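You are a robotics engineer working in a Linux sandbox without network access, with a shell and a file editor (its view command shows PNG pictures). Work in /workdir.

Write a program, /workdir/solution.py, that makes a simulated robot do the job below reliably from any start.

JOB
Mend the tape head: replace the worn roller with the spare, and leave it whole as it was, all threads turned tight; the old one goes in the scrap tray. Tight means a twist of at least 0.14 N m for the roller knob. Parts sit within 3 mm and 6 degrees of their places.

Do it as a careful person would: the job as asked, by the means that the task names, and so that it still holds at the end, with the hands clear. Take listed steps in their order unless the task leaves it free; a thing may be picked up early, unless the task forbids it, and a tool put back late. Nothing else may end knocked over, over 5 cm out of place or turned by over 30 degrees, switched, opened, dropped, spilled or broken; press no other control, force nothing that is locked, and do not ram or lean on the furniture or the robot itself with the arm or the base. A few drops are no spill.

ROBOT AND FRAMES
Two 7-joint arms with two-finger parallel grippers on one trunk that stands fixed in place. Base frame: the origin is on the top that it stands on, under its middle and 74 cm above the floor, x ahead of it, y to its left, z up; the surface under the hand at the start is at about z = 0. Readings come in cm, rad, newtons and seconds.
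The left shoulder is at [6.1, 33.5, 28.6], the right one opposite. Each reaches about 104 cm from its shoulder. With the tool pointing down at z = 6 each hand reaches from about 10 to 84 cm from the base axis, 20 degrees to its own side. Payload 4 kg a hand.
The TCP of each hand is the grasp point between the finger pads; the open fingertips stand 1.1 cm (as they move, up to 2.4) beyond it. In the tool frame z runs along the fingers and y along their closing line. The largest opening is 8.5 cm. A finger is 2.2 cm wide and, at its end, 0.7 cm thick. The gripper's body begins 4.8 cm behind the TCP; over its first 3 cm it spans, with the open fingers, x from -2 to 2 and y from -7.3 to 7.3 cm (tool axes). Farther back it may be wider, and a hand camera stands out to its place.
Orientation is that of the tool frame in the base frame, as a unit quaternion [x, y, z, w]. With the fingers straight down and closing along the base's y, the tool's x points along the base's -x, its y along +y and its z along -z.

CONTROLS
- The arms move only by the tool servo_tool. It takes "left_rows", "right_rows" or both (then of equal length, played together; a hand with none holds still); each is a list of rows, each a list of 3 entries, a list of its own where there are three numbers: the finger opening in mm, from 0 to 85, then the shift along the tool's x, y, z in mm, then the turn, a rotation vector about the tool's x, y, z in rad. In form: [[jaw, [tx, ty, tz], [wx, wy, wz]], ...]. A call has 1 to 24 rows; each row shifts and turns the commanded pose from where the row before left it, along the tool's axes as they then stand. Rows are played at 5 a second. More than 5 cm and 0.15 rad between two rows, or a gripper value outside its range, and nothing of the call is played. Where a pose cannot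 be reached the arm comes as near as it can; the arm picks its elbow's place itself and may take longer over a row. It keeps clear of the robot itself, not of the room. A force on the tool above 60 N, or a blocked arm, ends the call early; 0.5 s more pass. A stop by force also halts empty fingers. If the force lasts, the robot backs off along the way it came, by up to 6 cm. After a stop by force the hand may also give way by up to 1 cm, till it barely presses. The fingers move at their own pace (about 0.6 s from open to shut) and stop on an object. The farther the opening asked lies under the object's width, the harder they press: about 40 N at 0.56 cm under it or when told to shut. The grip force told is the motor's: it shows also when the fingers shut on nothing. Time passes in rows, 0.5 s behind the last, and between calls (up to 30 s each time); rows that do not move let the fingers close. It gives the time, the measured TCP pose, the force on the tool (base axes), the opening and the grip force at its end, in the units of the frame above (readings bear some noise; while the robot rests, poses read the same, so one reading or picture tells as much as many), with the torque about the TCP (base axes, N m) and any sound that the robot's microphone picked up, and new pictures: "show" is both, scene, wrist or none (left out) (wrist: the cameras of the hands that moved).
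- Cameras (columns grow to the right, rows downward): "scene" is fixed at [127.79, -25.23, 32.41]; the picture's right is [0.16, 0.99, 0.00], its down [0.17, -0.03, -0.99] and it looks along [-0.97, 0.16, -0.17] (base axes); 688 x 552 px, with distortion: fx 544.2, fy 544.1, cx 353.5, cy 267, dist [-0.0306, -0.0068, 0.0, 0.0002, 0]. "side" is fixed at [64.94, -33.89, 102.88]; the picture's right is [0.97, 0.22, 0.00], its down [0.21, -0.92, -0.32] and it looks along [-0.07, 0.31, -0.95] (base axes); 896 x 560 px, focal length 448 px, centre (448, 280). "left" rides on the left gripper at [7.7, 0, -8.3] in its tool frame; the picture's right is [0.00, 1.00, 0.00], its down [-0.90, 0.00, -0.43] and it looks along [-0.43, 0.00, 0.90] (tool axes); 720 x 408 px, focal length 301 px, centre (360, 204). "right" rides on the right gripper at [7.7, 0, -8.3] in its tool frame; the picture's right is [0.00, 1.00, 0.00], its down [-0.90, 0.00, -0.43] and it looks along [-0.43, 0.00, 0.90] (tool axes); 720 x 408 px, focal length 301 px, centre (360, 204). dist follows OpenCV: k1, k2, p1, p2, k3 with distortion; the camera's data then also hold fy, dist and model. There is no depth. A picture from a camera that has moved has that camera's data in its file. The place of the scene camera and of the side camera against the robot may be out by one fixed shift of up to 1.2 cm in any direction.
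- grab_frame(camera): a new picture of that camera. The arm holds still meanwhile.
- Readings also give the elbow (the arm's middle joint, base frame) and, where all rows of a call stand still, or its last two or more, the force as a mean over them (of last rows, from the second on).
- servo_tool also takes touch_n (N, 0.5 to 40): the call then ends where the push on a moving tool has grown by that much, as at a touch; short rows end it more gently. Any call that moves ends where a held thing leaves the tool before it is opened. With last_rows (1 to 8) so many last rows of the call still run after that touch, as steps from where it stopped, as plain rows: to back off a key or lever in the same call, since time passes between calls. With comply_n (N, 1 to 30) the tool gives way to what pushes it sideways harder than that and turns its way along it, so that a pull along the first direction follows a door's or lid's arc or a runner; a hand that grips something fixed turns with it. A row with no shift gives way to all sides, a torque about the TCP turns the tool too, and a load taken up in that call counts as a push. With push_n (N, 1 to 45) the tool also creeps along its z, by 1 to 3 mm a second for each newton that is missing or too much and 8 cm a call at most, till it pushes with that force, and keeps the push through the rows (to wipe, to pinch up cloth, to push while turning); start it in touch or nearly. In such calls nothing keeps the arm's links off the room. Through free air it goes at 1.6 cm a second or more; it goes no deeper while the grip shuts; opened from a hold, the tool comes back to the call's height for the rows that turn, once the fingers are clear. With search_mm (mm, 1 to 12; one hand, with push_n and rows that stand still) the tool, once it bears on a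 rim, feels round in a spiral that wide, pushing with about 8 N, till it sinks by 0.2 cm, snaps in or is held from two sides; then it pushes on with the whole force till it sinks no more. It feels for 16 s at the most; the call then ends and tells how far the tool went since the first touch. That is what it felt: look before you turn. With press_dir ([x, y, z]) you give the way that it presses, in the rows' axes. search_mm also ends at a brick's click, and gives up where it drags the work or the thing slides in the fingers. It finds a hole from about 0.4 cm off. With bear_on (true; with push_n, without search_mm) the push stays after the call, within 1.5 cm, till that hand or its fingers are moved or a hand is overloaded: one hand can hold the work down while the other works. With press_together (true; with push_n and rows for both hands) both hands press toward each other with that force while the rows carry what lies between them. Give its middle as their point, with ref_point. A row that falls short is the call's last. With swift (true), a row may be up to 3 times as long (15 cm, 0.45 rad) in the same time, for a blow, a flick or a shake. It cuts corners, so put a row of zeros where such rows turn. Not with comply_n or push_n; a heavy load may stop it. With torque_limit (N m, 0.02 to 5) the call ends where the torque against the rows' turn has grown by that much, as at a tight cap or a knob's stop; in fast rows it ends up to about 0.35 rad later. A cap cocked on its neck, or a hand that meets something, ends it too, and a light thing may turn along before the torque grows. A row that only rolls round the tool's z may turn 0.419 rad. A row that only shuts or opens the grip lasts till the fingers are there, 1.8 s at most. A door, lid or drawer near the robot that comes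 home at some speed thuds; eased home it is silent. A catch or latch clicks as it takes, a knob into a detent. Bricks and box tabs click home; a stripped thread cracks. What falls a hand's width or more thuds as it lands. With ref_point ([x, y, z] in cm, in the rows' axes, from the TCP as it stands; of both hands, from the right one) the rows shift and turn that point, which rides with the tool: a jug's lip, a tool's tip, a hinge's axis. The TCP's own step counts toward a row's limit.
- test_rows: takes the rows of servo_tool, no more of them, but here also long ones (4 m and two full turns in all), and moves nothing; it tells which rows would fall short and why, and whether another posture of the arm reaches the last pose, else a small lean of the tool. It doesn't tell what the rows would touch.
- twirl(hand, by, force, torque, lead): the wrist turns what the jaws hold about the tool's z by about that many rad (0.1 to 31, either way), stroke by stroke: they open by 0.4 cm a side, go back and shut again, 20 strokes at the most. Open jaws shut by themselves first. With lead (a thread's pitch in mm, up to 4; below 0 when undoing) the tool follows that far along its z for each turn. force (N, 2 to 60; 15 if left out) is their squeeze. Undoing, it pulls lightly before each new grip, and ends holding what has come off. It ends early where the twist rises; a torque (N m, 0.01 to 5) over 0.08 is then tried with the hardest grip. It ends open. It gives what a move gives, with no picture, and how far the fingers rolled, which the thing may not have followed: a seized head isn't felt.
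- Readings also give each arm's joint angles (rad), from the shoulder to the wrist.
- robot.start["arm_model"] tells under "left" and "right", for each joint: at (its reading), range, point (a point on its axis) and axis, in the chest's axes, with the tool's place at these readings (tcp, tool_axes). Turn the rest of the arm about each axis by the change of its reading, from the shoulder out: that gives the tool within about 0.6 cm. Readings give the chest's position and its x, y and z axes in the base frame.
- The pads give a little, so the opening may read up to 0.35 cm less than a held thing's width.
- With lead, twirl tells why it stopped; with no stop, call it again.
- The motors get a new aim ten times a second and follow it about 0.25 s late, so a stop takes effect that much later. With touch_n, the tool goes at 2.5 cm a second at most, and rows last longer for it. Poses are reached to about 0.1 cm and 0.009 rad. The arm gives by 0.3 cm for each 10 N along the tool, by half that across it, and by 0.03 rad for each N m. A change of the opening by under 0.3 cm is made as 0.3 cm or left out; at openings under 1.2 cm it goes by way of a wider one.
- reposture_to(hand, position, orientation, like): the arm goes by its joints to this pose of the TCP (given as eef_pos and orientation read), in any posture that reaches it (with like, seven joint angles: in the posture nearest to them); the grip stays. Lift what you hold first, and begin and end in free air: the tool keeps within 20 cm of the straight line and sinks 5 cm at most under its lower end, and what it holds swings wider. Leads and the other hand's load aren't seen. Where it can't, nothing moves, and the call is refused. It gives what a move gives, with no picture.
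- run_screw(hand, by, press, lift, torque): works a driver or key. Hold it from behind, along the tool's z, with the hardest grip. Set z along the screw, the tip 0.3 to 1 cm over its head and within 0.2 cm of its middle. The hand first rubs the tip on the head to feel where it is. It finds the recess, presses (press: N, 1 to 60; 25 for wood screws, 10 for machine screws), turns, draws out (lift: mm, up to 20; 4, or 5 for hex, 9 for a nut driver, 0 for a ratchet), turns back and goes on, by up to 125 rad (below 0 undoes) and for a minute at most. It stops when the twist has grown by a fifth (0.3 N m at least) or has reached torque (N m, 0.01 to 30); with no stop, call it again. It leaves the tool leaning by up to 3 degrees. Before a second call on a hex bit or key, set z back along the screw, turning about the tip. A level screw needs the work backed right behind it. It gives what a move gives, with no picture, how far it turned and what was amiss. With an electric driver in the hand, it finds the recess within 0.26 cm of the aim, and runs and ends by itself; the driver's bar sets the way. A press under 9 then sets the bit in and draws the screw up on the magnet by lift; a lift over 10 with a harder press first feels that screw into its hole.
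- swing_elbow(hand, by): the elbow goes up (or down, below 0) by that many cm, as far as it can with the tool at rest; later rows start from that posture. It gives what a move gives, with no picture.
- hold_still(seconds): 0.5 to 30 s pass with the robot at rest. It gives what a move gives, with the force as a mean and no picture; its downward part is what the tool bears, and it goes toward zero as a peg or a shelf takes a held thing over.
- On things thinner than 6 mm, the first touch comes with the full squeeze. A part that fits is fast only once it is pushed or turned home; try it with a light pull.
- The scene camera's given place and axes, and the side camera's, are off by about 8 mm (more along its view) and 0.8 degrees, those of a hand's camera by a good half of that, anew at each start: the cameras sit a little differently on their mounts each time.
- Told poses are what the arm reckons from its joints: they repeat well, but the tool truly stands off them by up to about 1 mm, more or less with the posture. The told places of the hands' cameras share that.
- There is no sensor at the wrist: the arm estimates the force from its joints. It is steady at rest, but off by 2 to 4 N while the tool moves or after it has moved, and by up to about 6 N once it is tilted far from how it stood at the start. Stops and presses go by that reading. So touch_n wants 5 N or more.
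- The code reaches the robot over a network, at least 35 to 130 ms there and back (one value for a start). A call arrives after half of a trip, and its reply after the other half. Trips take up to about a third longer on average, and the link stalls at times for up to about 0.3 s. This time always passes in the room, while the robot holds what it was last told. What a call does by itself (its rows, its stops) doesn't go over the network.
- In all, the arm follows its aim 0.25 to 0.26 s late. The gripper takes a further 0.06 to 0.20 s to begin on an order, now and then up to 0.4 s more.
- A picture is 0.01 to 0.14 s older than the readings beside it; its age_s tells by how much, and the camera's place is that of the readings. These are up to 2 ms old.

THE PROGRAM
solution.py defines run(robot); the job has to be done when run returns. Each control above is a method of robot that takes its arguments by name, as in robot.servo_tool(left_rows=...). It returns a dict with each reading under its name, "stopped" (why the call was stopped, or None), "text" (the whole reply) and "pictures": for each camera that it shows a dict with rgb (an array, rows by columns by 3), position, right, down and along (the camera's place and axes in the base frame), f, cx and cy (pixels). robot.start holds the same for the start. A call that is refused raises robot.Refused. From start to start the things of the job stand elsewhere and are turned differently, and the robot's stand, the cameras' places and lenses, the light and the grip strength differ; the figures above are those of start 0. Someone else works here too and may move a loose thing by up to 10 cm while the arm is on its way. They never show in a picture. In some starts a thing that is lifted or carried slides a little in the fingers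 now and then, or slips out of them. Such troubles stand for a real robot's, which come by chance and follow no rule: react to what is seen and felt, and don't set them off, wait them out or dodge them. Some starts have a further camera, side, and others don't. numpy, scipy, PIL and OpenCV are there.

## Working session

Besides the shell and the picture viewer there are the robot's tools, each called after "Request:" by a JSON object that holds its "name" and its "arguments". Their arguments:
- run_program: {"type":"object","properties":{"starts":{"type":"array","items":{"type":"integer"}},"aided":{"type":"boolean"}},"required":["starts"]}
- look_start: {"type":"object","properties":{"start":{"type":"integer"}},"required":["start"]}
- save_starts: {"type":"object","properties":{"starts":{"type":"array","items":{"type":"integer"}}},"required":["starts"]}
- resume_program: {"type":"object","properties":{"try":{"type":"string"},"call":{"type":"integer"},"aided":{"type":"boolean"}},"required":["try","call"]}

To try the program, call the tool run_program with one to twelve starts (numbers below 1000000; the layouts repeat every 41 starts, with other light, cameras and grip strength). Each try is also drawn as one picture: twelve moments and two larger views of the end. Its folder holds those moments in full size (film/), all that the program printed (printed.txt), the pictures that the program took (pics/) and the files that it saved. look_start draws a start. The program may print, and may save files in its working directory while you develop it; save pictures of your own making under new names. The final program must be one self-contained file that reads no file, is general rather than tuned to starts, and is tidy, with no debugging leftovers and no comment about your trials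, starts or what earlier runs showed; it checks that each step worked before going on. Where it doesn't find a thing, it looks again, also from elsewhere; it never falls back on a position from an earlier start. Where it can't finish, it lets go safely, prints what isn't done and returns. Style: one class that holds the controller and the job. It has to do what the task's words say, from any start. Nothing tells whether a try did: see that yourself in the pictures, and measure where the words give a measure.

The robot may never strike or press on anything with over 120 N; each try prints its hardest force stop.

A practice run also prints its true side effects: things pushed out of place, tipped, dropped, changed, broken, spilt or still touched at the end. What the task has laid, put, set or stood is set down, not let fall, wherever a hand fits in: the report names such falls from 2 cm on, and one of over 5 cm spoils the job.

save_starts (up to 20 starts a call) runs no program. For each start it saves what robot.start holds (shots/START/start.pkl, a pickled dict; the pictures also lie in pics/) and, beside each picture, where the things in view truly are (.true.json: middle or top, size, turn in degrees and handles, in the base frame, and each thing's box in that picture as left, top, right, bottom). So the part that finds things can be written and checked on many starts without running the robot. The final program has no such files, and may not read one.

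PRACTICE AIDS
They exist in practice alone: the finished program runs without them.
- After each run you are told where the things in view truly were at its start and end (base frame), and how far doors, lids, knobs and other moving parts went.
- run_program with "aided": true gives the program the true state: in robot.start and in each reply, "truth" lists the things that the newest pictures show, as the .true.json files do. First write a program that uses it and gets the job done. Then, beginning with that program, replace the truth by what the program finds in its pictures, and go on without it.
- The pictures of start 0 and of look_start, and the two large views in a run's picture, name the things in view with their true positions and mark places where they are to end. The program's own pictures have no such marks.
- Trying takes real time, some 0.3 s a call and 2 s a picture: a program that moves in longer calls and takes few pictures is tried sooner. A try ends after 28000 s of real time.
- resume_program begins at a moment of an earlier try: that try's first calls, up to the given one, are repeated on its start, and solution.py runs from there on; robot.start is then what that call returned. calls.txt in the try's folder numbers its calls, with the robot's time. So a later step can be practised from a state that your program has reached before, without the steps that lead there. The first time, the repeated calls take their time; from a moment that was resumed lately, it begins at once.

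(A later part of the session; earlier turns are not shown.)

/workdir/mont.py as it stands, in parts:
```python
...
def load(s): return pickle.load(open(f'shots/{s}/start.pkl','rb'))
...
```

View /workdir/v/a.png

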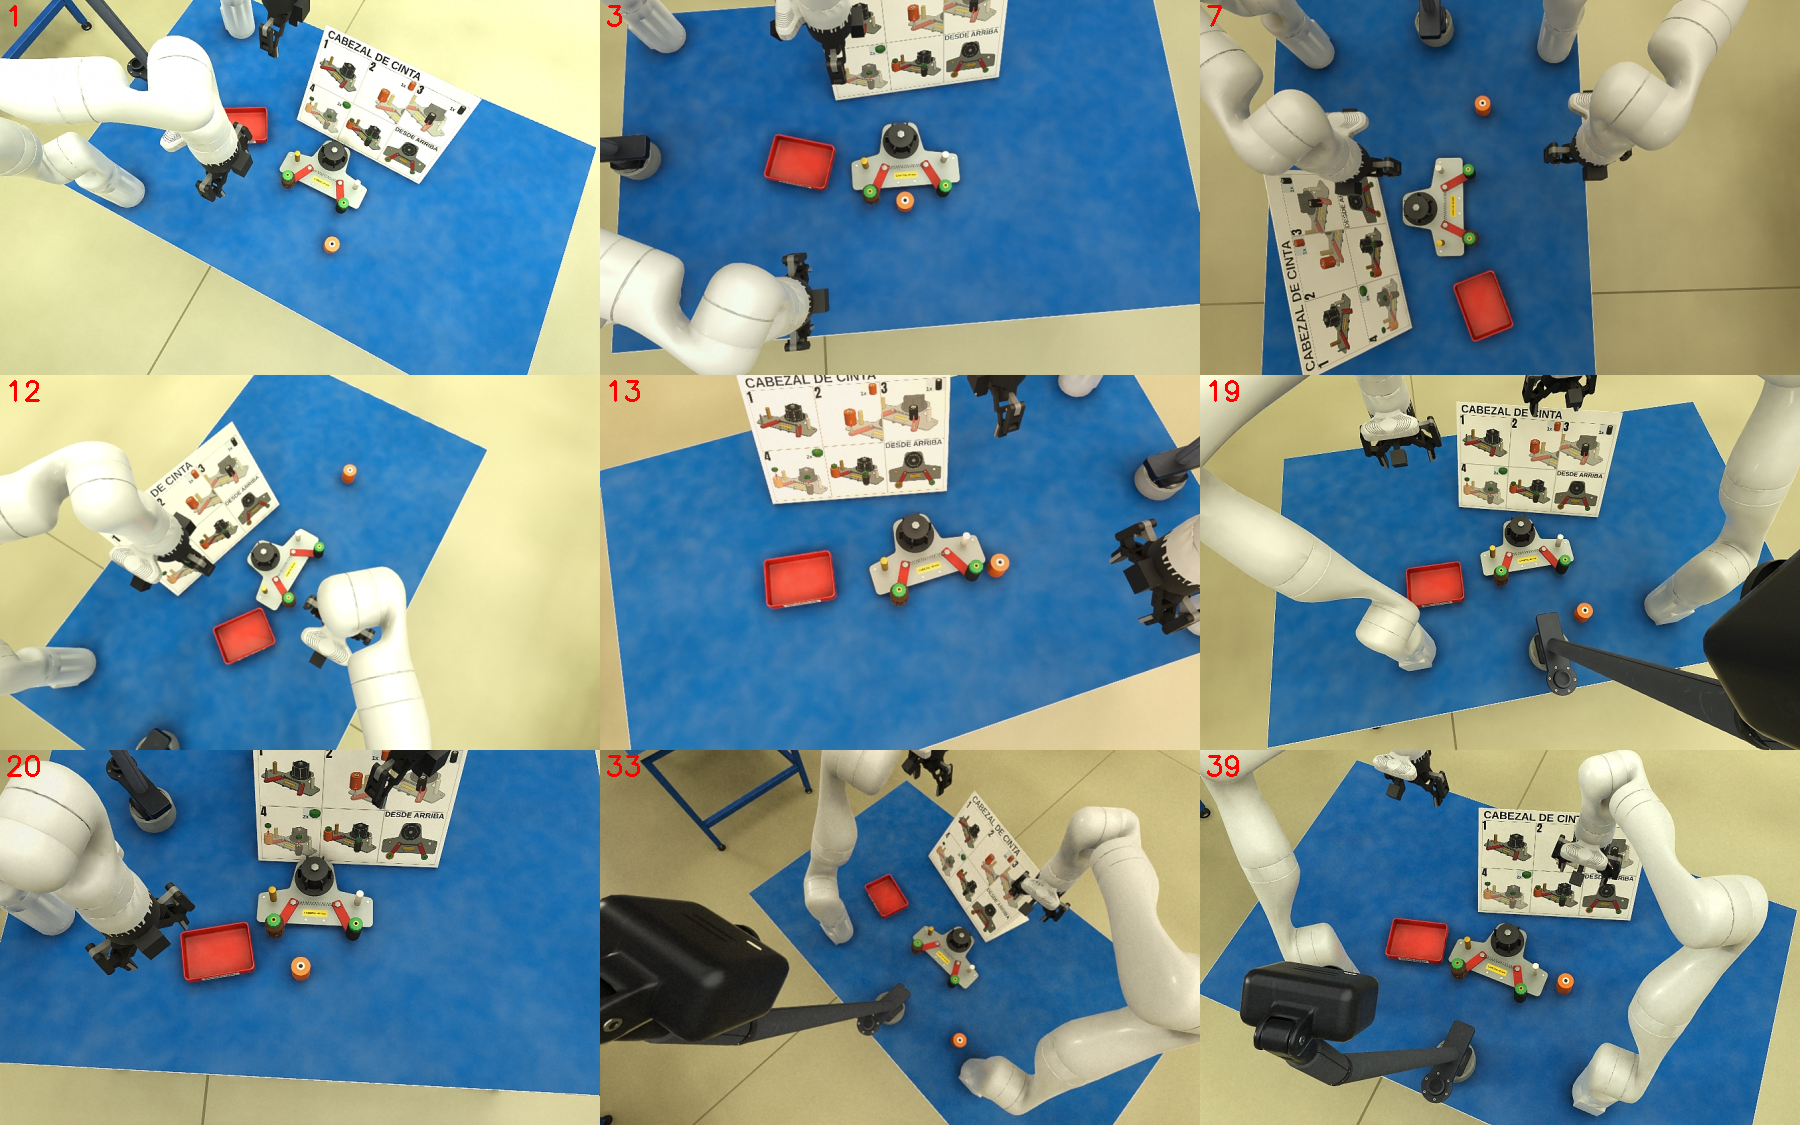

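View /workdir/v/b.png

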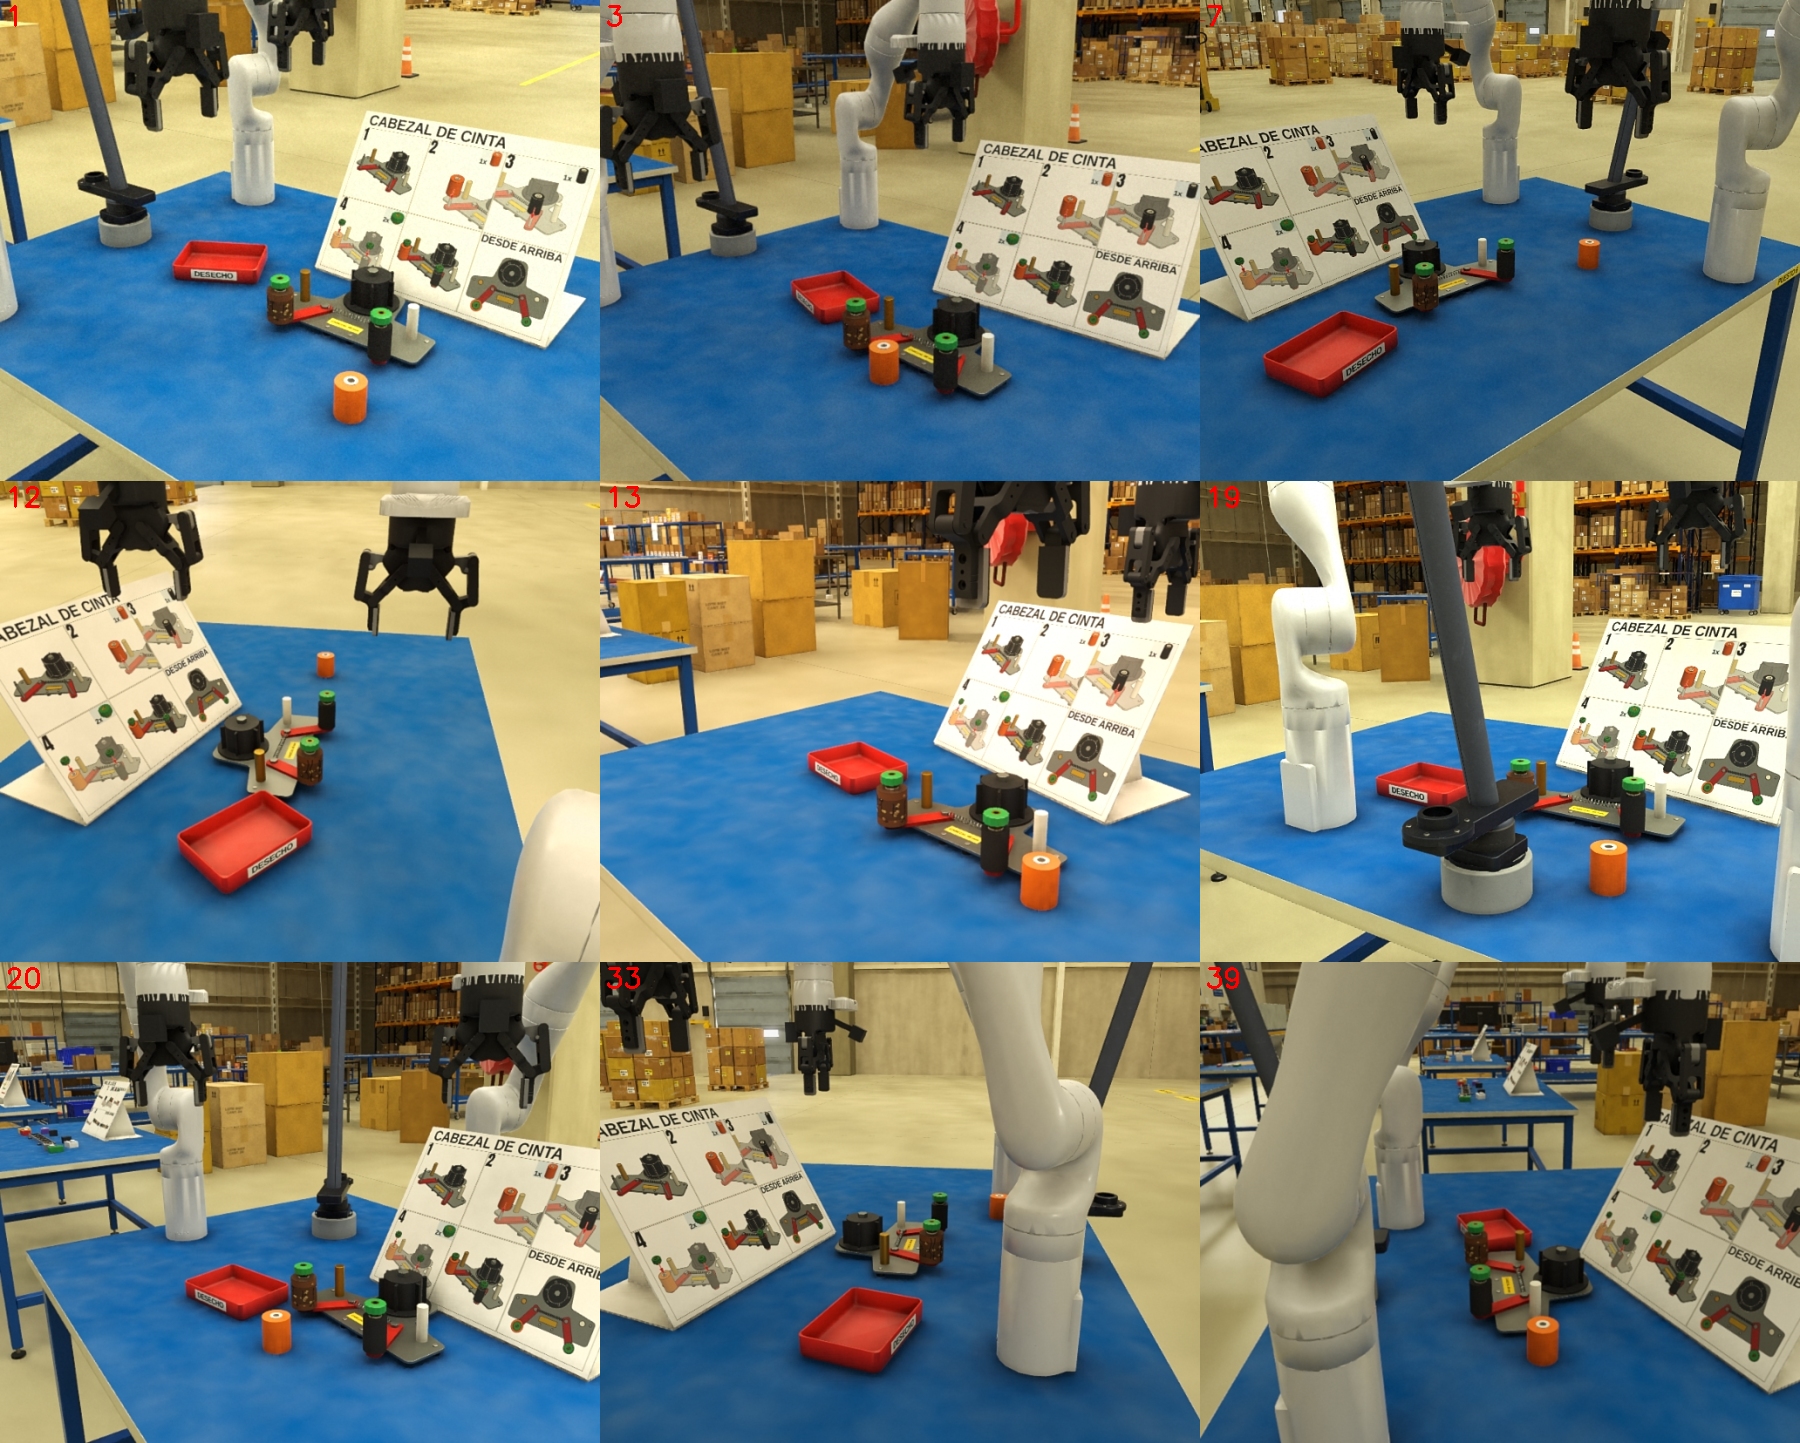

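```bash
cd /workdir && mkdir -p dev && cat > dev/base.py <<'E'
import numpy as np, cv2, pickle, json
from scipy.spatial.transform import Rotation as Rot

def down(yaw, tilt=0.0):
    """tool frame: fingers down, camera side toward -(cos yaw, sin yaw); tilt leans fingers along +(cos yaw, sin yaw)"""
    R0 = np.diag([-1.0, 1.0, -1.0])
    return Rot.from_euler('z', yaw).as_matrix() @ Rot.from_euler('y', -tilt).as_matrix() @ R0

class B:
    def __init__(s, robot):
        s.r = robot; s.last = robot.start; s.jaw = {h: min(85.0, robot.start[h+'_finger_gap']*10) for h in ('left', 'right')}; s.n = 0
    def pose(s, h):
        return np.array(s.last[h+'_eef_pos']), Rot.from_quat(s.last[h+'_orientation']).as_matrix()
    def call(s, name, **kw):
        out = getattr(s.r, name)(**kw); s.n += 1
        if 'left_eef_pos' in out: s.last = out
        return out
    def rows(s, h, p, R, step=4.0, rstep=0.13, jaw=None):
        p0, R0 = s.pose(h)
        p = np.array(p, float)
        w = Rot.from_matrix(R0.T @ R).as_rotvec()
        n = max(1, int(np.ceil(max(np.linalg.norm(p-p0)/step, np.linalg.norm(w)/rstep))))
        rows = []
        for i in range(n):
            Ri = R0 @ Rot.from_rotvec(w*i/n).as_matrix()
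            rows.append([float(s.jaw[h] if jaw is None else jaw), (Ri.T @ (p-p0)/n*10).tolist(), (w/n).tolist()])
        return rows
    def move(s, h, p, R=None, step=4.0, jaw=None, verbose=True, **kw):
        if R is None: R = s.pose(h)[1]
        if jaw is not None: s.jaw[h] = jaw
        rows = s.rows(h, p, R, step)
        for i in range(0, len(rows), 24):
            out = s.call('servo_tool', **{h+'_rows': rows[i:i+24]}, **kw)
            if out['stopped']: break
        if verbose: s.show(h, 'move', p, R, out)
        return out
    def show(s, h, tag, p=None, R=None, out=None):
        o = s.last; q, Q = s.pose(h)
        e = '' if p is None else f" err {np.round(q-p,2)} {np.round(Rot.from_matrix(Q@R.T).as_rotvec(),3)}"
        print(s.n, tag, h, 't', o['t'], 'p', q, e, 'F', o[h+'_wrist_force'], 'T', o[h+'_torque'], 'gap', o[h+'_finger_gap'], o[h+'_finger_force'], 'q', o[h+'_joint angles'], 'stop:', (out or o)['stopped'])
    def extra(s, out):
        print('   TEXT:', ' | '.join(l for l in out['text'].split('\n') if not l.startswith(('left_', 'right_', 'chest', 't:'))))
    def grip(s, h, jaw):
        s.jaw[h] = jaw
        out = s.call('servo_tool', **{h+'_rows': [[float(jaw), [0,0,0], [0,0,0]]]*2})
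        s.show(h, f'grip{jaw}'); return out
    def snap(s, cam, name=None):
        out = s.r.grab_frame(camera=cam); s.n += 1
        pic = out['pictures'][cam]
        if name:
            h = cam if cam in ('left', 'right') else 'right'
            pickle.dump({'pic': pic, 'pose': s.pose(h), 'truth': out.get('truth'), 'last': {k: v for k, v in s.last.items() if k not in ('pictures',)}}, open(name+'.pkl', 'wb'))
        return pic
    def truth(s, name, out=None):
        return [t for t in (out or s.r.start)['truth'] if t['name'] == name]
E
cat > dev/e1.py <<'E'
def run(robot):
    b = B(robot); h = 'right'
    print(type(robot.start['truth']), robot.start['truth'])
    w = np.array([41.5, -9.0, 0])
    b.move('left', [45, 30, 42], down(0))
    b.move(h, w+[0,0,25], down(0))
    o = robot.grab_frame(camera=h); print(o.keys()); b.extra(o)
    i = 0
    for yaw in (0, 0.8, 1.6, 2.4):
        for z in (20, 12):
            b.move(h, w+[0,0,z], down(yaw)); b.snap(h, f'k{i}'); i += 1
    b.move(h, w+[0,0,15], down(0))
    b.move(h, w+[0,0,15], down(0))
    b.move(h, w+[0,0,8.2], down(0), jaw=45, step=2); b.snap(h, 'at')
    b.grip(h, 27); b.snap(h, 'gr')
    for k in range(3):
        o = b.call('twirl', hand=h, by=-12.0, lead=-1.0); b.show(h, 'twirl'); b.extra(o); b.snap(h, f'tw{k}')
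        if b.last[h+'_finger_gap'] < 3.1: break
    p, R = b.pose(h)
    b.move(h, p+[0,0,3], step=0.5, touch_n=8); b.snap(h, 'up'); b.snap('scene')
    b.move(h, p+[0,0,6], step=1, touch_n=8); b.snap(h, 'up2')
E
cat dev/base.py dev/e1.py > solution.py
```

```text
(no output)
```

Request:
{"name": "run_program", "arguments": {"starts": [0], "aided": true}}

```text
start 0: the program ran to its end; ended at 233 s after 36 calls; force stops 0; side effects: head knob front is still touched; picture: runs/004_start0/film.png
truly, at the start (base frame, cm): spare middle [59.8, -21.2, 2.5], turned 30.0 degrees; wiping roller middle [58.5, -9.0, 4.3], turned 0.0 degrees; roller knob middle [41.5, -9.0, 7.8], turned 0.0 degrees; roller knob middle [58.5, -9.0, 7.8], turned 0.0 degrees; worn roller middle [41.5, -9.0, 4.3], turned 0.0 degrees; scrap tray top [19.8, 1.0, 0.4], turned 29.0 degrees; tape head leaflet middle [53.6, 25.3, 13.3], turned 11.0 degrees; scrap tray middle [19.8, 1.0, 1.5], turned 29.0 degrees
truly, at the end (base frame, cm): spare middle [59.8, -21.2, 2.5], turned 30.0 degrees; wiping roller middle [58.5, -9.0, 4.3], turned 0.0 degrees; roller knob middle [41.5, -9.0, 7.9], turned -41.0 degrees; roller knob middle [58.5, -9.0, 7.8], turned 0.0 degrees; worn roller middle [41.6, -9.0, 4.3], turned -63.0 degrees; scrap tray top [19.8, 1.0, 0.4], turned 29.0 degrees; scrap tray middle [19.8, 1.0, 1.5], turned 29.0 degrees; tape head leaflet middle [53.6, 25.3, 13.3], turned 11.0 degrees
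15 -0.01 -6.6 ] [ 0.001 -0.003 -0.666] F [-1.1, 0.2, 0.4] T [0.03, -0.17, -0.05] gap 8.51 0.1 q [-0.031, 1.567, -2.066, 1.813, 1.442, 2.051, 3.061] stop: None
17 move right t 16.1 p [41.25 -9.   13.41]  err [-0.25  0.    1.41] [-0.    -0.006 -0.668] F [-0.8, 0.3, 0.6] T [0.04, -0.07, -0.04] gap 8.51 0.1 q [-0.03, 1.566, -2.065, 1.815, 1.44, 2.049, 3.058] stop: None
19 move right t 19.6 p [41.48 -8.99 14.96]  err [-0.02  0.01 -0.04] [ 0.006 -0.004  0.002] F [0.7, -0.2, 0.6] T [0.1, 0.22, 0.06] gap 8.51 0.0 q [-0.159, 1.204, -1.691, 1.787, 1.19, 1.599, 1.487] stop: None
20 move right t 20.4 p [41.51 -8.99 14.92]  err [ 0.01  0.01 -0.08] [-0.004 -0.002  0.004] F [0.8, -0.3, 0.4] T [0.1, 0.23, 0.06] gap 8.51 0.0 q [-0.152, 1.203, -1.686, 1.78, 1.189, 1.606, 1.491] stop: None
21 move right t 21.8 p [41.49 -9.    8.25]  err [-0.01  0.    0.05] [-0.004  0.006 -0.002] F [1.0, 0.5, 0.6] T [-0.02, 0.33, 0.0] gap 4.52 0.2 q [-0.145, 1.306, -1.592, 1.845, 1.302, 1.522, 1.443] stop: None
23 grip27 right t 23.3 p [41.48 -9.02  8.26]  F [1.2, 0.5, 1.2] T [-0.05, 0.32, 0.1] gap 3.99 39.6 q [-0.148, 1.306, -1.593, 1.848, 1.304, 1.518, 1.443] stop: None
25 twirl right t 93.4 p [41.51 -9.01  8.48]  F [0.4, -0.7, -0.5] T [0.2, 0.26, 0.17] gap 6.0 0.1 q [0.005, 0.798, -0.927, 1.861, 0.81, 0.908, 1.241] stop: None
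   TEXT: fingers rolled: -12.008 | strokes: 5
27 twirl right t 163.6 p [41.44 -9.1   8.78]  F [0.7, 0.4, 1.4] T [0.03, 0.23, 0.18] gap 6.0 0.2 q [0.194, 0.656, -0.597, 1.874, 0.534, 0.764, 0.904] stop: None
   TEXT: fingers rolled: -12.008 | strokes: 6
29 twirl right t 230.2 p [41.43 -9.    9.4 ]  F [0.2, -0.9, 0.4] T [0.27, 0.1, 0.13] gap 4.29 0.1 q [-0.077, 0.881, -1.115, 1.854, 0.937, 1.038, 2.827] stop: None
   TEXT: fingers rolled: -11.711 | strokes: 6
31 move right t 231.5 p [41.46 -9.05  9.97]  err [ 0.03 -0.05 -2.43] [ 0.001 -0.002 -0.   ] F [-1.4, -1.6, 3.2] T [0.13, 0.16, 0.01] gap 2.81 3.1 q [-0.082, 0.873, -1.124, 1.852, 0.927, 1.047, 2.834] stop: stopped in row 3 (right hand): the force on the tool changed by as much as was asked; the commanded pose now lies on the row's line, as far along as the tool got
34 move right t 233.0 p [41.44 -9.   10.29]  err [ 0.01  0.   -5.11] [0. 0. 0.] F [-1.7, -2.4, 3.7] T [-0.01, 0.05, 0.07] gap 2.81 3.9 q [-0.082, 0.867, -1.127, 1.847, 0.92, 1.052, 2.838] stop: stopped in row 2 (right hand): the force on the tool changed by as much as was asked; the commanded pose now lies on the row's line, as far along as the tool got
```

```bash
cd /workdir/runs/004_start0 && ls . pics film && cat printed.txt | cut -c1-260 | head -30; cat calls.txt | head -12
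```

```text
.:
at.pkl
calls.txt
film
film.png
gr.pkl
k0.pkl
k1.pkl
k2.pkl
k3.pkl
k4.pkl
k5.pkl
k6.pkl
k7.pkl
pics
printed.txt
solution.py
tw0.pkl
tw1.pkl
tw2.pkl
up.pkl
up2.pkl

film:
00_0s.png
01_6s.png
02_11s.png
03_11s.png
04_16s.png
05_22s.png
06_93s.png
07_164s.png
08_230s.png
09_230s.png
10_232s.png
11_233s.png

pics:
000_left.json
000_left.png
000_right.json
000_right.png
000_scene.json
000_scene.png
000_side.json
000_side.png
003_right.json
003_right.png
006_right.json
006_right.png
008_right.json
008_right.png
010_right.json
010_right.png
012_right.json
012_right.png
015_right.json
015_right.png
017_right.json
017_right.png
019_right.json
019_right.png
022_right.json
022_right.png
027_right.json
027_right.png
029_right.json
029_right.png
032_right.json
032_right.png
035_right.json
035_right.png
038_right.json
038_right.png
040_right.json
040_right.png
041_scene.json
041_scene.png
043_right.json
043_right.png
<class 'list'> [{'name': 'spare', 'centre': [59.8, -21.2, 2.5], 'size': [4.0, 4.0, 5.0], 'yaw': 30.0, 'tilt': 0, 'foot_top_z': [0.0, 5.0]}, {'name': 'wiping roller', 'centre': [58.5, -9.0, 4.3], 'size': [3.2, 3.2, 5.0], 'yaw': 0.0, 'tilt': 0, 'foot_top_z': [1.
1 move left t 2.4 p [44.92 29.99 42.04]  err [-0.08 -0.01  0.04] [-0.002 -0.002  0.002] F [1.0, 2.2, -2.2] T [-0.2, 0.31, -0.14] gap 8.51 0.1 q [-0.255, 0.211, -0.433, 1.278, 0.087, 1.669, 2.979] stop: None
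2 move right t 4.4 p [41.49 -9.02 25.02]  err [-0.01 -0.02  0.02] [-0.002  0.     0.002] F [-0.5, -1.1, 0.6] T [0.13, 0.05, 0.16] gap 8.51 0.1 q [-0.136, 0.618, -1.201, 1.611, 0.592, 1.328, 1.991] stop: None
dict_keys(['stopped', 'text', 'taken', 'truth', 'pictures'])
   TEXT: taken
3 move right t 5.5 p [41.49 -8.98 19.92]  err [-0.01  0.02 -0.08] [0.    0.    0.002] F [-0.7, -0.4, 0.4] T [0.12, 0.04, 0.25] gap 8.51 0.1 q [-0.108, 0.674, -1.145, 1.707, 0.654, 1.203, 1.936] stop: None
5 move right t 6.9 p [41.47 -8.93 12.06]  err [-0.03  0.07  0.06] [ 0.     0.    -0.008] F [0.9, 0.3, 0.6] T [-0.11, 0.17, 0.1] gap 8.51 0.0 q [-0.052, 0.782, -1.047, 1.82, 0.792, 1.03, 1.817] stop: None
7 move right t 9.2 p [41.58 -9.05 20.07]  err [ 0.08 -0.05  0.07] [0.004 0.002 0.001] F [-0.8, -0.4, 0.6] T [0.17, -0.09, 0.11] gap 8.51 0.1 q [-0.168, 0.796, -1.344, 1.702, 0.801, 1.314, 2.606] stop: None
9 move right t 10.5 p [41.46 -9.04 11.88]  err [-0.04 -0.04 -0.12] [-0.002  0.004  0.001] F [0.9, -1.1, 0.5] T [0.09, 0.24, 0.15] gap 8.51 0.1 q [-0.115, 0.895, -1.22, 1.819, 0.932, 1.145, 2.506] stop: None
11 move right t 12.7 p [41.49 -8.99 19.98]  err [-0.01  0.01 -0.02] [ 0.001 -0.001  0.   ] F [0.7, -0.4, -0.5] T [0.12, 0.18, 0.17] gap 8.51 0.1 q [-0.124, 1.232, -1.871, 1.705, 1.187, 1.803, 3.063] stop: None
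13 move right t 13.8 p [41.49 -9.05 12.05]  err [-0.01 -0.05  0.05] [-0.001  0.001  0.   ] F [0.2, 0.0, 0.5] T [0.11, 0.27, 0.01] gap 8.51 0.0 q [-0.131, 1.36, -1.773, 1.819, 1.314, 1.712, 3.014] stop: None
15 move right t 15.2 p [41.35 -9.01 13.4 ]  err [-0.15 -0.01 -6.6 ] [ 0.001 -0.003 -0.666] F [-1.1, 0.2, 0.4] T [0.03, -0.17, -0.05] gap 8.51 0.1 q [-0.031, 1.567, -2.066, 1.813, 1.442, 2.051, 3.061] stop: None
17 move right t 16.1 p [41.25 -9.   13.41]  err [-0.25  0.    1.41] [-0.    -0.006 -0.668] F [-0.8, 0.3, 0.6] T [0.04, -0.07, -0.04] gap 8.51 0.1 q [-0.03, 1.566, -2.065, 1.815, 1.44, 2.049, 3.058] stop: None
19 move right t 19.6 p [41.48 -8.99 14.96]  err [-0.02  0.01 -0.04] [ 0.006 -0.004  0.002] F [0.7, -0.2, 0.6] T [0.1, 0.22, 0.06] gap 8.51 0.0 q [-0.159, 1.204, -1.691, 1.787, 1.19, 1.599, 1.487] stop: None
20 move right t 20.4 p [41.51 -8.99 14.92]  err [ 0.01  0.01 -0.08] [-0.004 -0.002  0.004] F [0.8, -0.3, 0.4] T [0.1, 0.23, 0.06] gap 8.51 0.0 q [-0.152, 1.203, -1.686, 1.78, 1.189, 1.606, 1.491] stop: None
21 move right t 21.8 p [41.49 -9.    8.25]  err [-0.01  0.    0.05] [-0.004  0.006 -0.002] F [1.0, 0.5, 0.6] T [-0.02, 0.33, 0.0] gap 4.52 0.2 q [-0.145, 1.306, -1.592, 1.845, 1.302, 1.522, 1.443] stop: None
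23 grip27 right t 23.3 p [41.48 -9.02  8.26]  F [1.2, 0.5, 1.2] T [-0.05, 0.32, 0.1] gap 3.99 39.6 q [-0.148, 1.306, -1.593, 1.848, 1.304, 1.518, 1.443] stop: None
25 twirl right t 93.4 p [41.51 -9.01  8.48]  F [0.4, -0.7, -0.5] T [0.2, 0.26, 0.17] gap 6.0 0.1 q [0.005, 0.798, -0.927, 1.861, 0.81, 0.908, 1.241] stop: None
   TEXT: fingers rolled: -12.008 | strokes: 5
27 twirl right t 163.6 p [41.44 -9.1   8.78]  F [0.7, 0.4, 1.4] T [0.03, 0.23, 0.18] gap 6.0 0.2 q [0.194, 0.656, -0.597, 1.874, 0.534, 0.764, 0.904] stop: None
   TEXT: fingers rolled: -12.008 | strokes: 6
29 twirl right t 230.2 p [41.43 -9.    9.4 ]  F [0.2, -0.9, 0.4] T [0.27, 0.1, 0.13] gap 4.29 0.1 q [-0.077, 0.881, -1.115, 1.854, 0.937, 1.038, 2.827] stop: None
   TEXT: fingers rolled: -11.711 | strokes: 6
31 move right t 231.5 p [41.46 -9.05  9.97]  err [ 0.03 -0.05 -2.43] [ 0.001 -0.002 -0.   ] F [-1.4, -1.6, 3.2] T [0.13, 0.16, 0.01] gap 2.81 3.1 q [-0.082, 0.873, -1.124, 1.852, 0.927, 1.047, 2.834] stop: stopped in row 3 (right hand): the force on the tool c
34 move right t 233.0 p [41.44 -9.   10.29]  err [ 0.01  0.   -5.11] [0. 0. 0.] F [-1.7, -2.4, 3.7] T [-0.01, 0.05, 0.07] gap 2.81 3.9 q [-0.082, 0.867, -1.127, 1.847, 0.92, 1.052, 2.838] stop: stopped in row 2 (right hand): the force on the tool changed by as
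1 2.4 s servo_tool
2 4.4 s servo_tool
3 4.5 s grab_frame
4 5.5 s servo_tool
5 5.6 s grab_frame
6 6.9 s servo_tool
7 7.0 s grab_frame
8 9.2 s servo_tool
9 9.3 s grab_frame
10 10.5 s servo_tool
11 10.6 s grab_frame
12 12.7 s servo_tool
```

View /workdir/runs/004_start0/film.png

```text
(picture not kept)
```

```bash
cd /workdir && cat > pm.py <<'E'
import sys, cv2, numpy as np, pickle
def rd(f):
    if f.endswith('.pkl'):
        d=pickle.load(open(f,'rb')); d=d.get('pic',d); return d['rgb'][:,:,::-1].copy()
    return cv2.imread(f)
out,cols=sys.argv[1],int(sys.argv[2]); files=sys.argv[3:]
crop=None; sc=1
if files[0].startswith('crop='): crop=[int(a) for a in files[0][5:].split(',')]; files=files[1:]
if files[0].startswith('s='): sc=float(files[0][2:]); files=files[1:]
ims=[]
for f in files:
    im=rd(f)
    if crop: im=im[crop[1]:crop[3],crop[0]:crop[2]]
    im=cv2.resize(im,None,fx=sc,fy=sc,interpolation=cv2.INTER_CUBIC if sc>1 else cv2.INTER_AREA)
    cv2.putText(im,f.split('/')[-1][:-4],(3,14),0,0.5,(0,255,255),1); ims.append(im)
H=max(i.shape[0] for i in ims);W=max(i.shape[1] for i in ims)
ims=[np.pad(i,((0,H-i.shape[0]),(0,W-i.shape[1]),(0,0))) for i in ims]
while len(ims)%cols: ims.append(np.zeros_like(ims[0]))
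cv2.imwrite(out,np.vstack([np.hstack(ims[i:i+cols]) for i in range(0,len(ims),cols)]))
E
R=runs/004_start0; python3 pm.py v/a.png 2 $R/k0.pkl $R/k1.pkl $R/k4.pkl $R/k5.pkl $R/at.pkl $R/up2.pkl; python3 -c "
import cv2
im=cv2.imread('shots/27/pics/000_scene.png'); print(im.shape)
im=cv2.imread('shots/13/pics/000_side.png'); cv2.imwrite('v/b.png',cv2.resize(im[0:360,190:640],None,fx=3,fy=3,interpolation=cv2.INTER_CUBIC))"
```

```text
(552, 688, 3)
```

View /workdir/v/a.png

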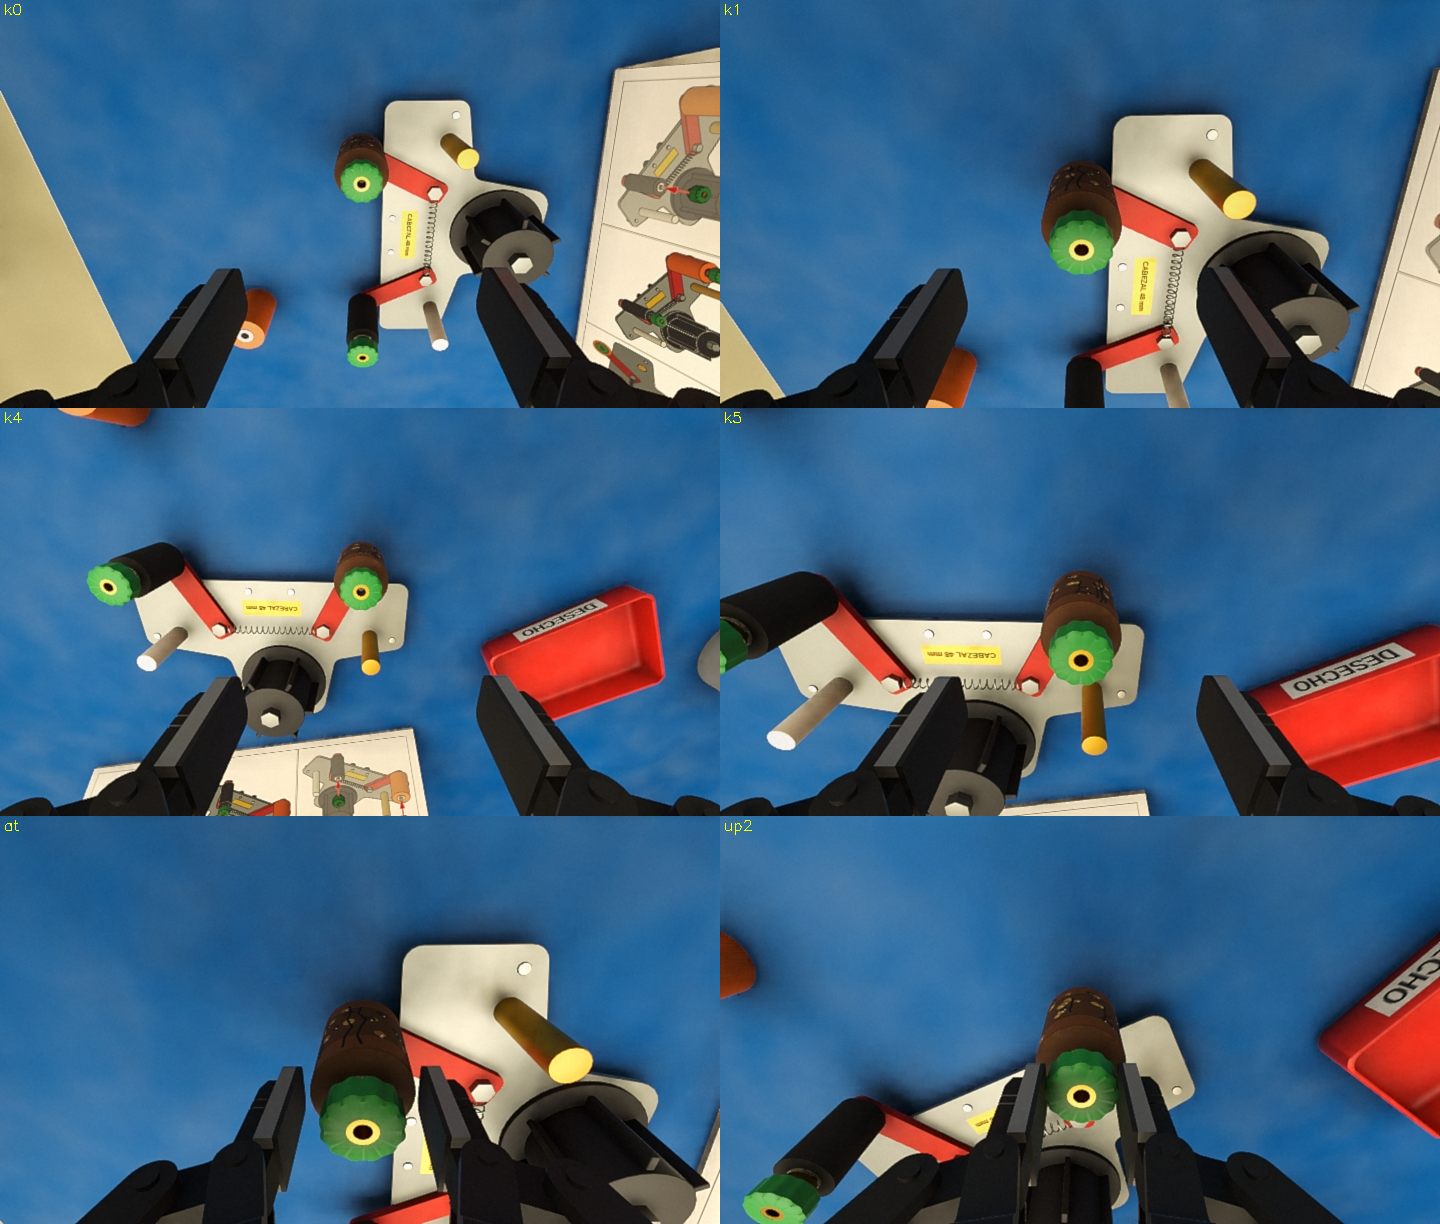

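View /workdir/v/b.png

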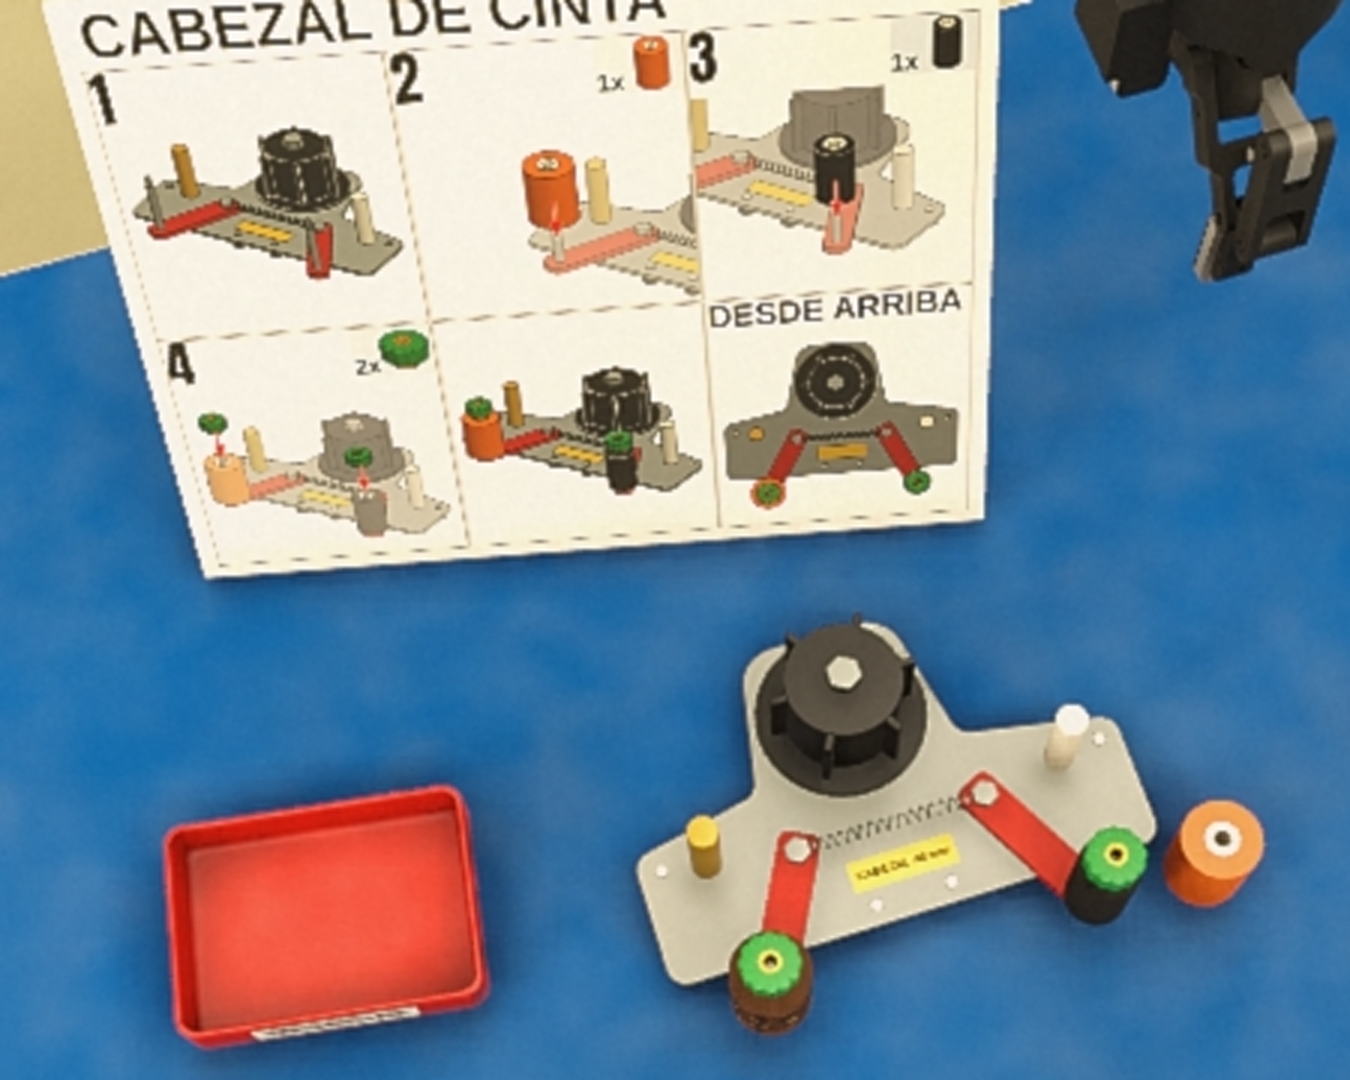

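```bash
cd /workdir && cat > dev/e2.py <<'E'
def run(robot):
    b = B(robot); h = 'right'
    w = np.array([41.5, -9.0, 0])
    def kn(tag):
        o = robot.grab_frame(camera=h)
        pickle.dump({'pic': o['pictures'][h], 'pose': b.pose(h), 'truth': o['truth']}, open(tag+'.pkl', 'wb'))
        print('   ', tag, [(t['name'], t['centre'], t['yaw'], t['tilt']) for t in o['truth'] if t['name'] in ('roller knob', 'worn roller') and 'centre' in t and abs(t['centre'][0]-58.5) > 1])
    b.move('left', [45, 30, 42], down(0))
    b.move(h, w+[0,0,15], down(0.5))
    b.move(h, w+[0,0,9.5], down(0.5), jaw=45, step=2)
    for k in range(3): b.move(h, w+[0,0,9.5], down(0.5))
    b.grip(h, 25); kn('gr')
    for k in range(12):
        o = b.call('twirl', hand=h, by=-4.0, lead=-1.0, force=25); b.show(h, 'twirl'); b.extra(o); kn(f'tw{k}')
        if b.last[h+'_finger_gap'] < 3.0: break
    p, R = b.pose(h)
    b.move(h, p+[0,0,3], step=0.5, touch_n=8); kn('up'); b.snap('scene')
    b.move(h, p+[0,0,6], step=1, touch_n=8); kn('up2')
    b.move(h, [45,-22,12], down(0)); kn('c1')
    b.move(h, [45,-22,4], down(0))
    b.move(h, [45,-22,1.5], down(0), step=0.2, touch_n=6); kn('c2')
    b.grip(h, 50); kn('c3')
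    b.move(h, [45,-22,9], down(0)); kn('c4')
    b.move(h, w+[0,0,13], down(0), jaw=60); kn('r1')
    b.move(h, w+[0,0,9], down(0)); kn('r2')
    b.move(h, w+[0,0,5.5], down(0), step=1); kn('r3')
    b.grip(h, 37); kn('r4')
    for k in range(4):
        p, R = b.pose(h)
        b.move(h, p+[0,0,2], step=0.5, touch_n=12); kn(f'r5{k}')
    b.move(h, [19.8,1,14], down(0)); kn('t1')
    b.move(h, [19.8,1,6], down(0));
    b.move(h, [19.8,1,3], down(0), step=0.3, touch_n=6); kn('t2')
    b.grip(h, 55)
    b.move(h, [19.8,1,14], down(0)); kn('t3')
    b.move(h, w+[0,0,14], down(0)); kn('a1')
    b.move(h, w+[0,0,10.5], down(0)); kn('a2')
    b.move(h, w+[2,0,12], down(0, 0.5)); kn('a3')
    b.move(h, [59.8,-21.2,12], down(0)); kn('s1')
    b.move(h, [59.8,-21.2,8], down(0)); kn('s2')
E
cat dev/base.py dev/e2.py > solution.py
```

```text
(no output)
```

Request:
{"name": "run_program", "arguments": {"starts": [0], "aided": true}}

```text
start 0: the program ran to its end; ended at 318 s after 76 calls; force stops 0; side effects: none; picture: runs/005_start0/film.png
truly, at the start (base frame, cm): spare middle [59.8, -21.2, 2.5], turned 30.0 degrees; wiping roller middle [58.5, -9.0, 4.3], turned 0.0 degrees; roller knob middle [41.5, -9.0, 7.8], turned 0.0 degrees; roller knob middle [58.5, -9.0, 7.8], turned 0.0 degrees; worn roller middle [41.5, -9.0, 4.3], turned 0.0 degrees; scrap tray top [19.8, 1.0, 0.4], turned 29.0 degrees; tape head leaflet middle [53.6, 25.3, 13.3], turned 11.0 degrees; scrap tray middle [19.8, 1.0, 1.5], turned 29.0 degrees
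truly, at the end (base frame, cm): spare middle [59.8, -21.2, 2.5], turned 30.0 degrees; wiping roller middle [58.5, -9.0, 4.3], turned 0.0 degrees; roller knob middle [45.0, -22.0, 0.9], turned -16.0 degrees; roller knob middle [58.5, -9.0, 7.8], turned 0.0 degrees; worn roller middle [19.9, 1.0, 2.9], turned 0.0 degrees; scrap tray top [19.8, 1.0, 0.4], turned 29.0 degrees; tape head leaflet middle [53.6, 25.3, 13.3], turned 11.0 degrees
, -0.855, 2.077, 0.867, 0.73, 1.119] stop: None
36 move right t 305.9 p [19.82  1.02  4.15]  err [0.02 0.02 1.15] [0.    0.    0.002] F [0.4, -0.6, 1.0] T [0.03, 0.18, 0.16] gap 3.99 15.5 q [0.627, 0.768, -0.808, 2.094, 0.92, 0.684, 1.077] stop: stopped in row 8 (right hand): the force on the tool changed by as much as was asked; the commanded pose now lies on the row's line, as far along as the tool got
    t2 [('roller knob', [45.0, -22.0, 0.9], -16.0, 0), ('worn roller', [19.9, 1.0, 2.9], 0.0, 0)]
37 grip55 right t 307.4 p [19.82  1.02  4.15]  F [0.5, -0.5, 0.8] T [0.03, 0.17, 0.17] gap 5.51 0.1 q [0.627, 0.77, -0.81, 2.094, 0.92, 0.684, 1.079] stop: None
38 move right t 308.6 p [19.82  0.86 13.99]  err [ 0.02 -0.14 -0.01] [0.002 0.    0.002] F [1.4, 1.0, 0.6] T [-0.18, 0.3, -0.01] gap 5.51 0.1 q [0.461, 0.602, -1.042, 2.0, 0.66, 0.922, 1.292] stop: None
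    t3 [('roller knob', [45.0, -22.0, 0.9], -16.0, 0), ('worn roller', [19.9, 1.0, 2.9], 0.0, 0)]
39 move right t 311.3 p [41.43 -9.02 13.95]  err [-0.07 -0.02 -0.05] [ 0.     0.    -0.006] F [-0.1, -0.1, 0.4] T [0.04, 0.14, 0.09] gap 5.51 0.0 q [-0.054, 0.731, -1.037, 1.799, 0.726, 1.045, 1.873] stop: None
    a1 [('roller knob', [45.0, -22.0, 0.9], -16.0, 0), ('worn roller', [19.9, 1.0, 2.9], 0.0, 0)]
40 move right t 312.9 p [41.55 -8.97 10.55]  err [0.05 0.03 0.05] [0.002 0.    0.002] F [0.7, 0.0, 0.0] T [-0.03, 0.28, 0.22] gap 5.51 0.1 q [-0.023, 0.782, -0.983, 1.836, 0.787, 0.972, 1.836] stop: None
    a2 [('roller knob', [45.0, -22.0, 0.9], -16.0, 0), ('worn roller', [19.9, 1.0, 2.9], 0.0, 0)]
41 move right t 314.6 p [43.5  -9.02 12.  ]  err [ 0.   -0.02  0.  ] [-0.005  0.003 -0.005] F [0.9, 1.2, 0.7] T [-0.01, 0.31, -0.08] gap 5.51 0.1 q [0.407, 0.508, -0.541, 2.18, 1.374, 0.637, 1.082] stop: None
    a3 [('roller knob', [45.0, -22.0, 0.9], -16.0, 0), ('worn roller', [19.9, 1.0, 2.9], 0.0, 0)]
42 move right t 316.8 p [ 59.87 -21.14  12.  ]  err [0.07 0.06 0.  ] [0.008 0.004 0.006] F [0.6, -0.7, 0.7] T [0.02, 0.11, 0.18] gap 5.51 0.1 q [-0.276, 0.993, -1.033, 1.358, 0.846, 1.258, 2.349] stop: None
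    s1 [('roller knob', [45.0, -22.0, 0.9], -16.0, 0), ('worn roller', [19.9, 1.0, 2.9], 0.0, 0)]
43 move right t 317.9 p [ 59.84 -21.23   7.94]  err [ 0.04 -0.03 -0.06] [-0.008  0.    -0.002] F [0.4, -0.1, 1.4] T [0.03, 0.27, 0.17] gap 5.51 0.0 q [-0.258, 1.037, -0.983, 1.4, 0.892, 1.182, 2.304] stop: None
    s2 [('roller knob', [45.0, -22.0, 0.9], -16.0, 0), ('worn roller', [19.9, 1.0, 2.9], 0.0, 0)]
```

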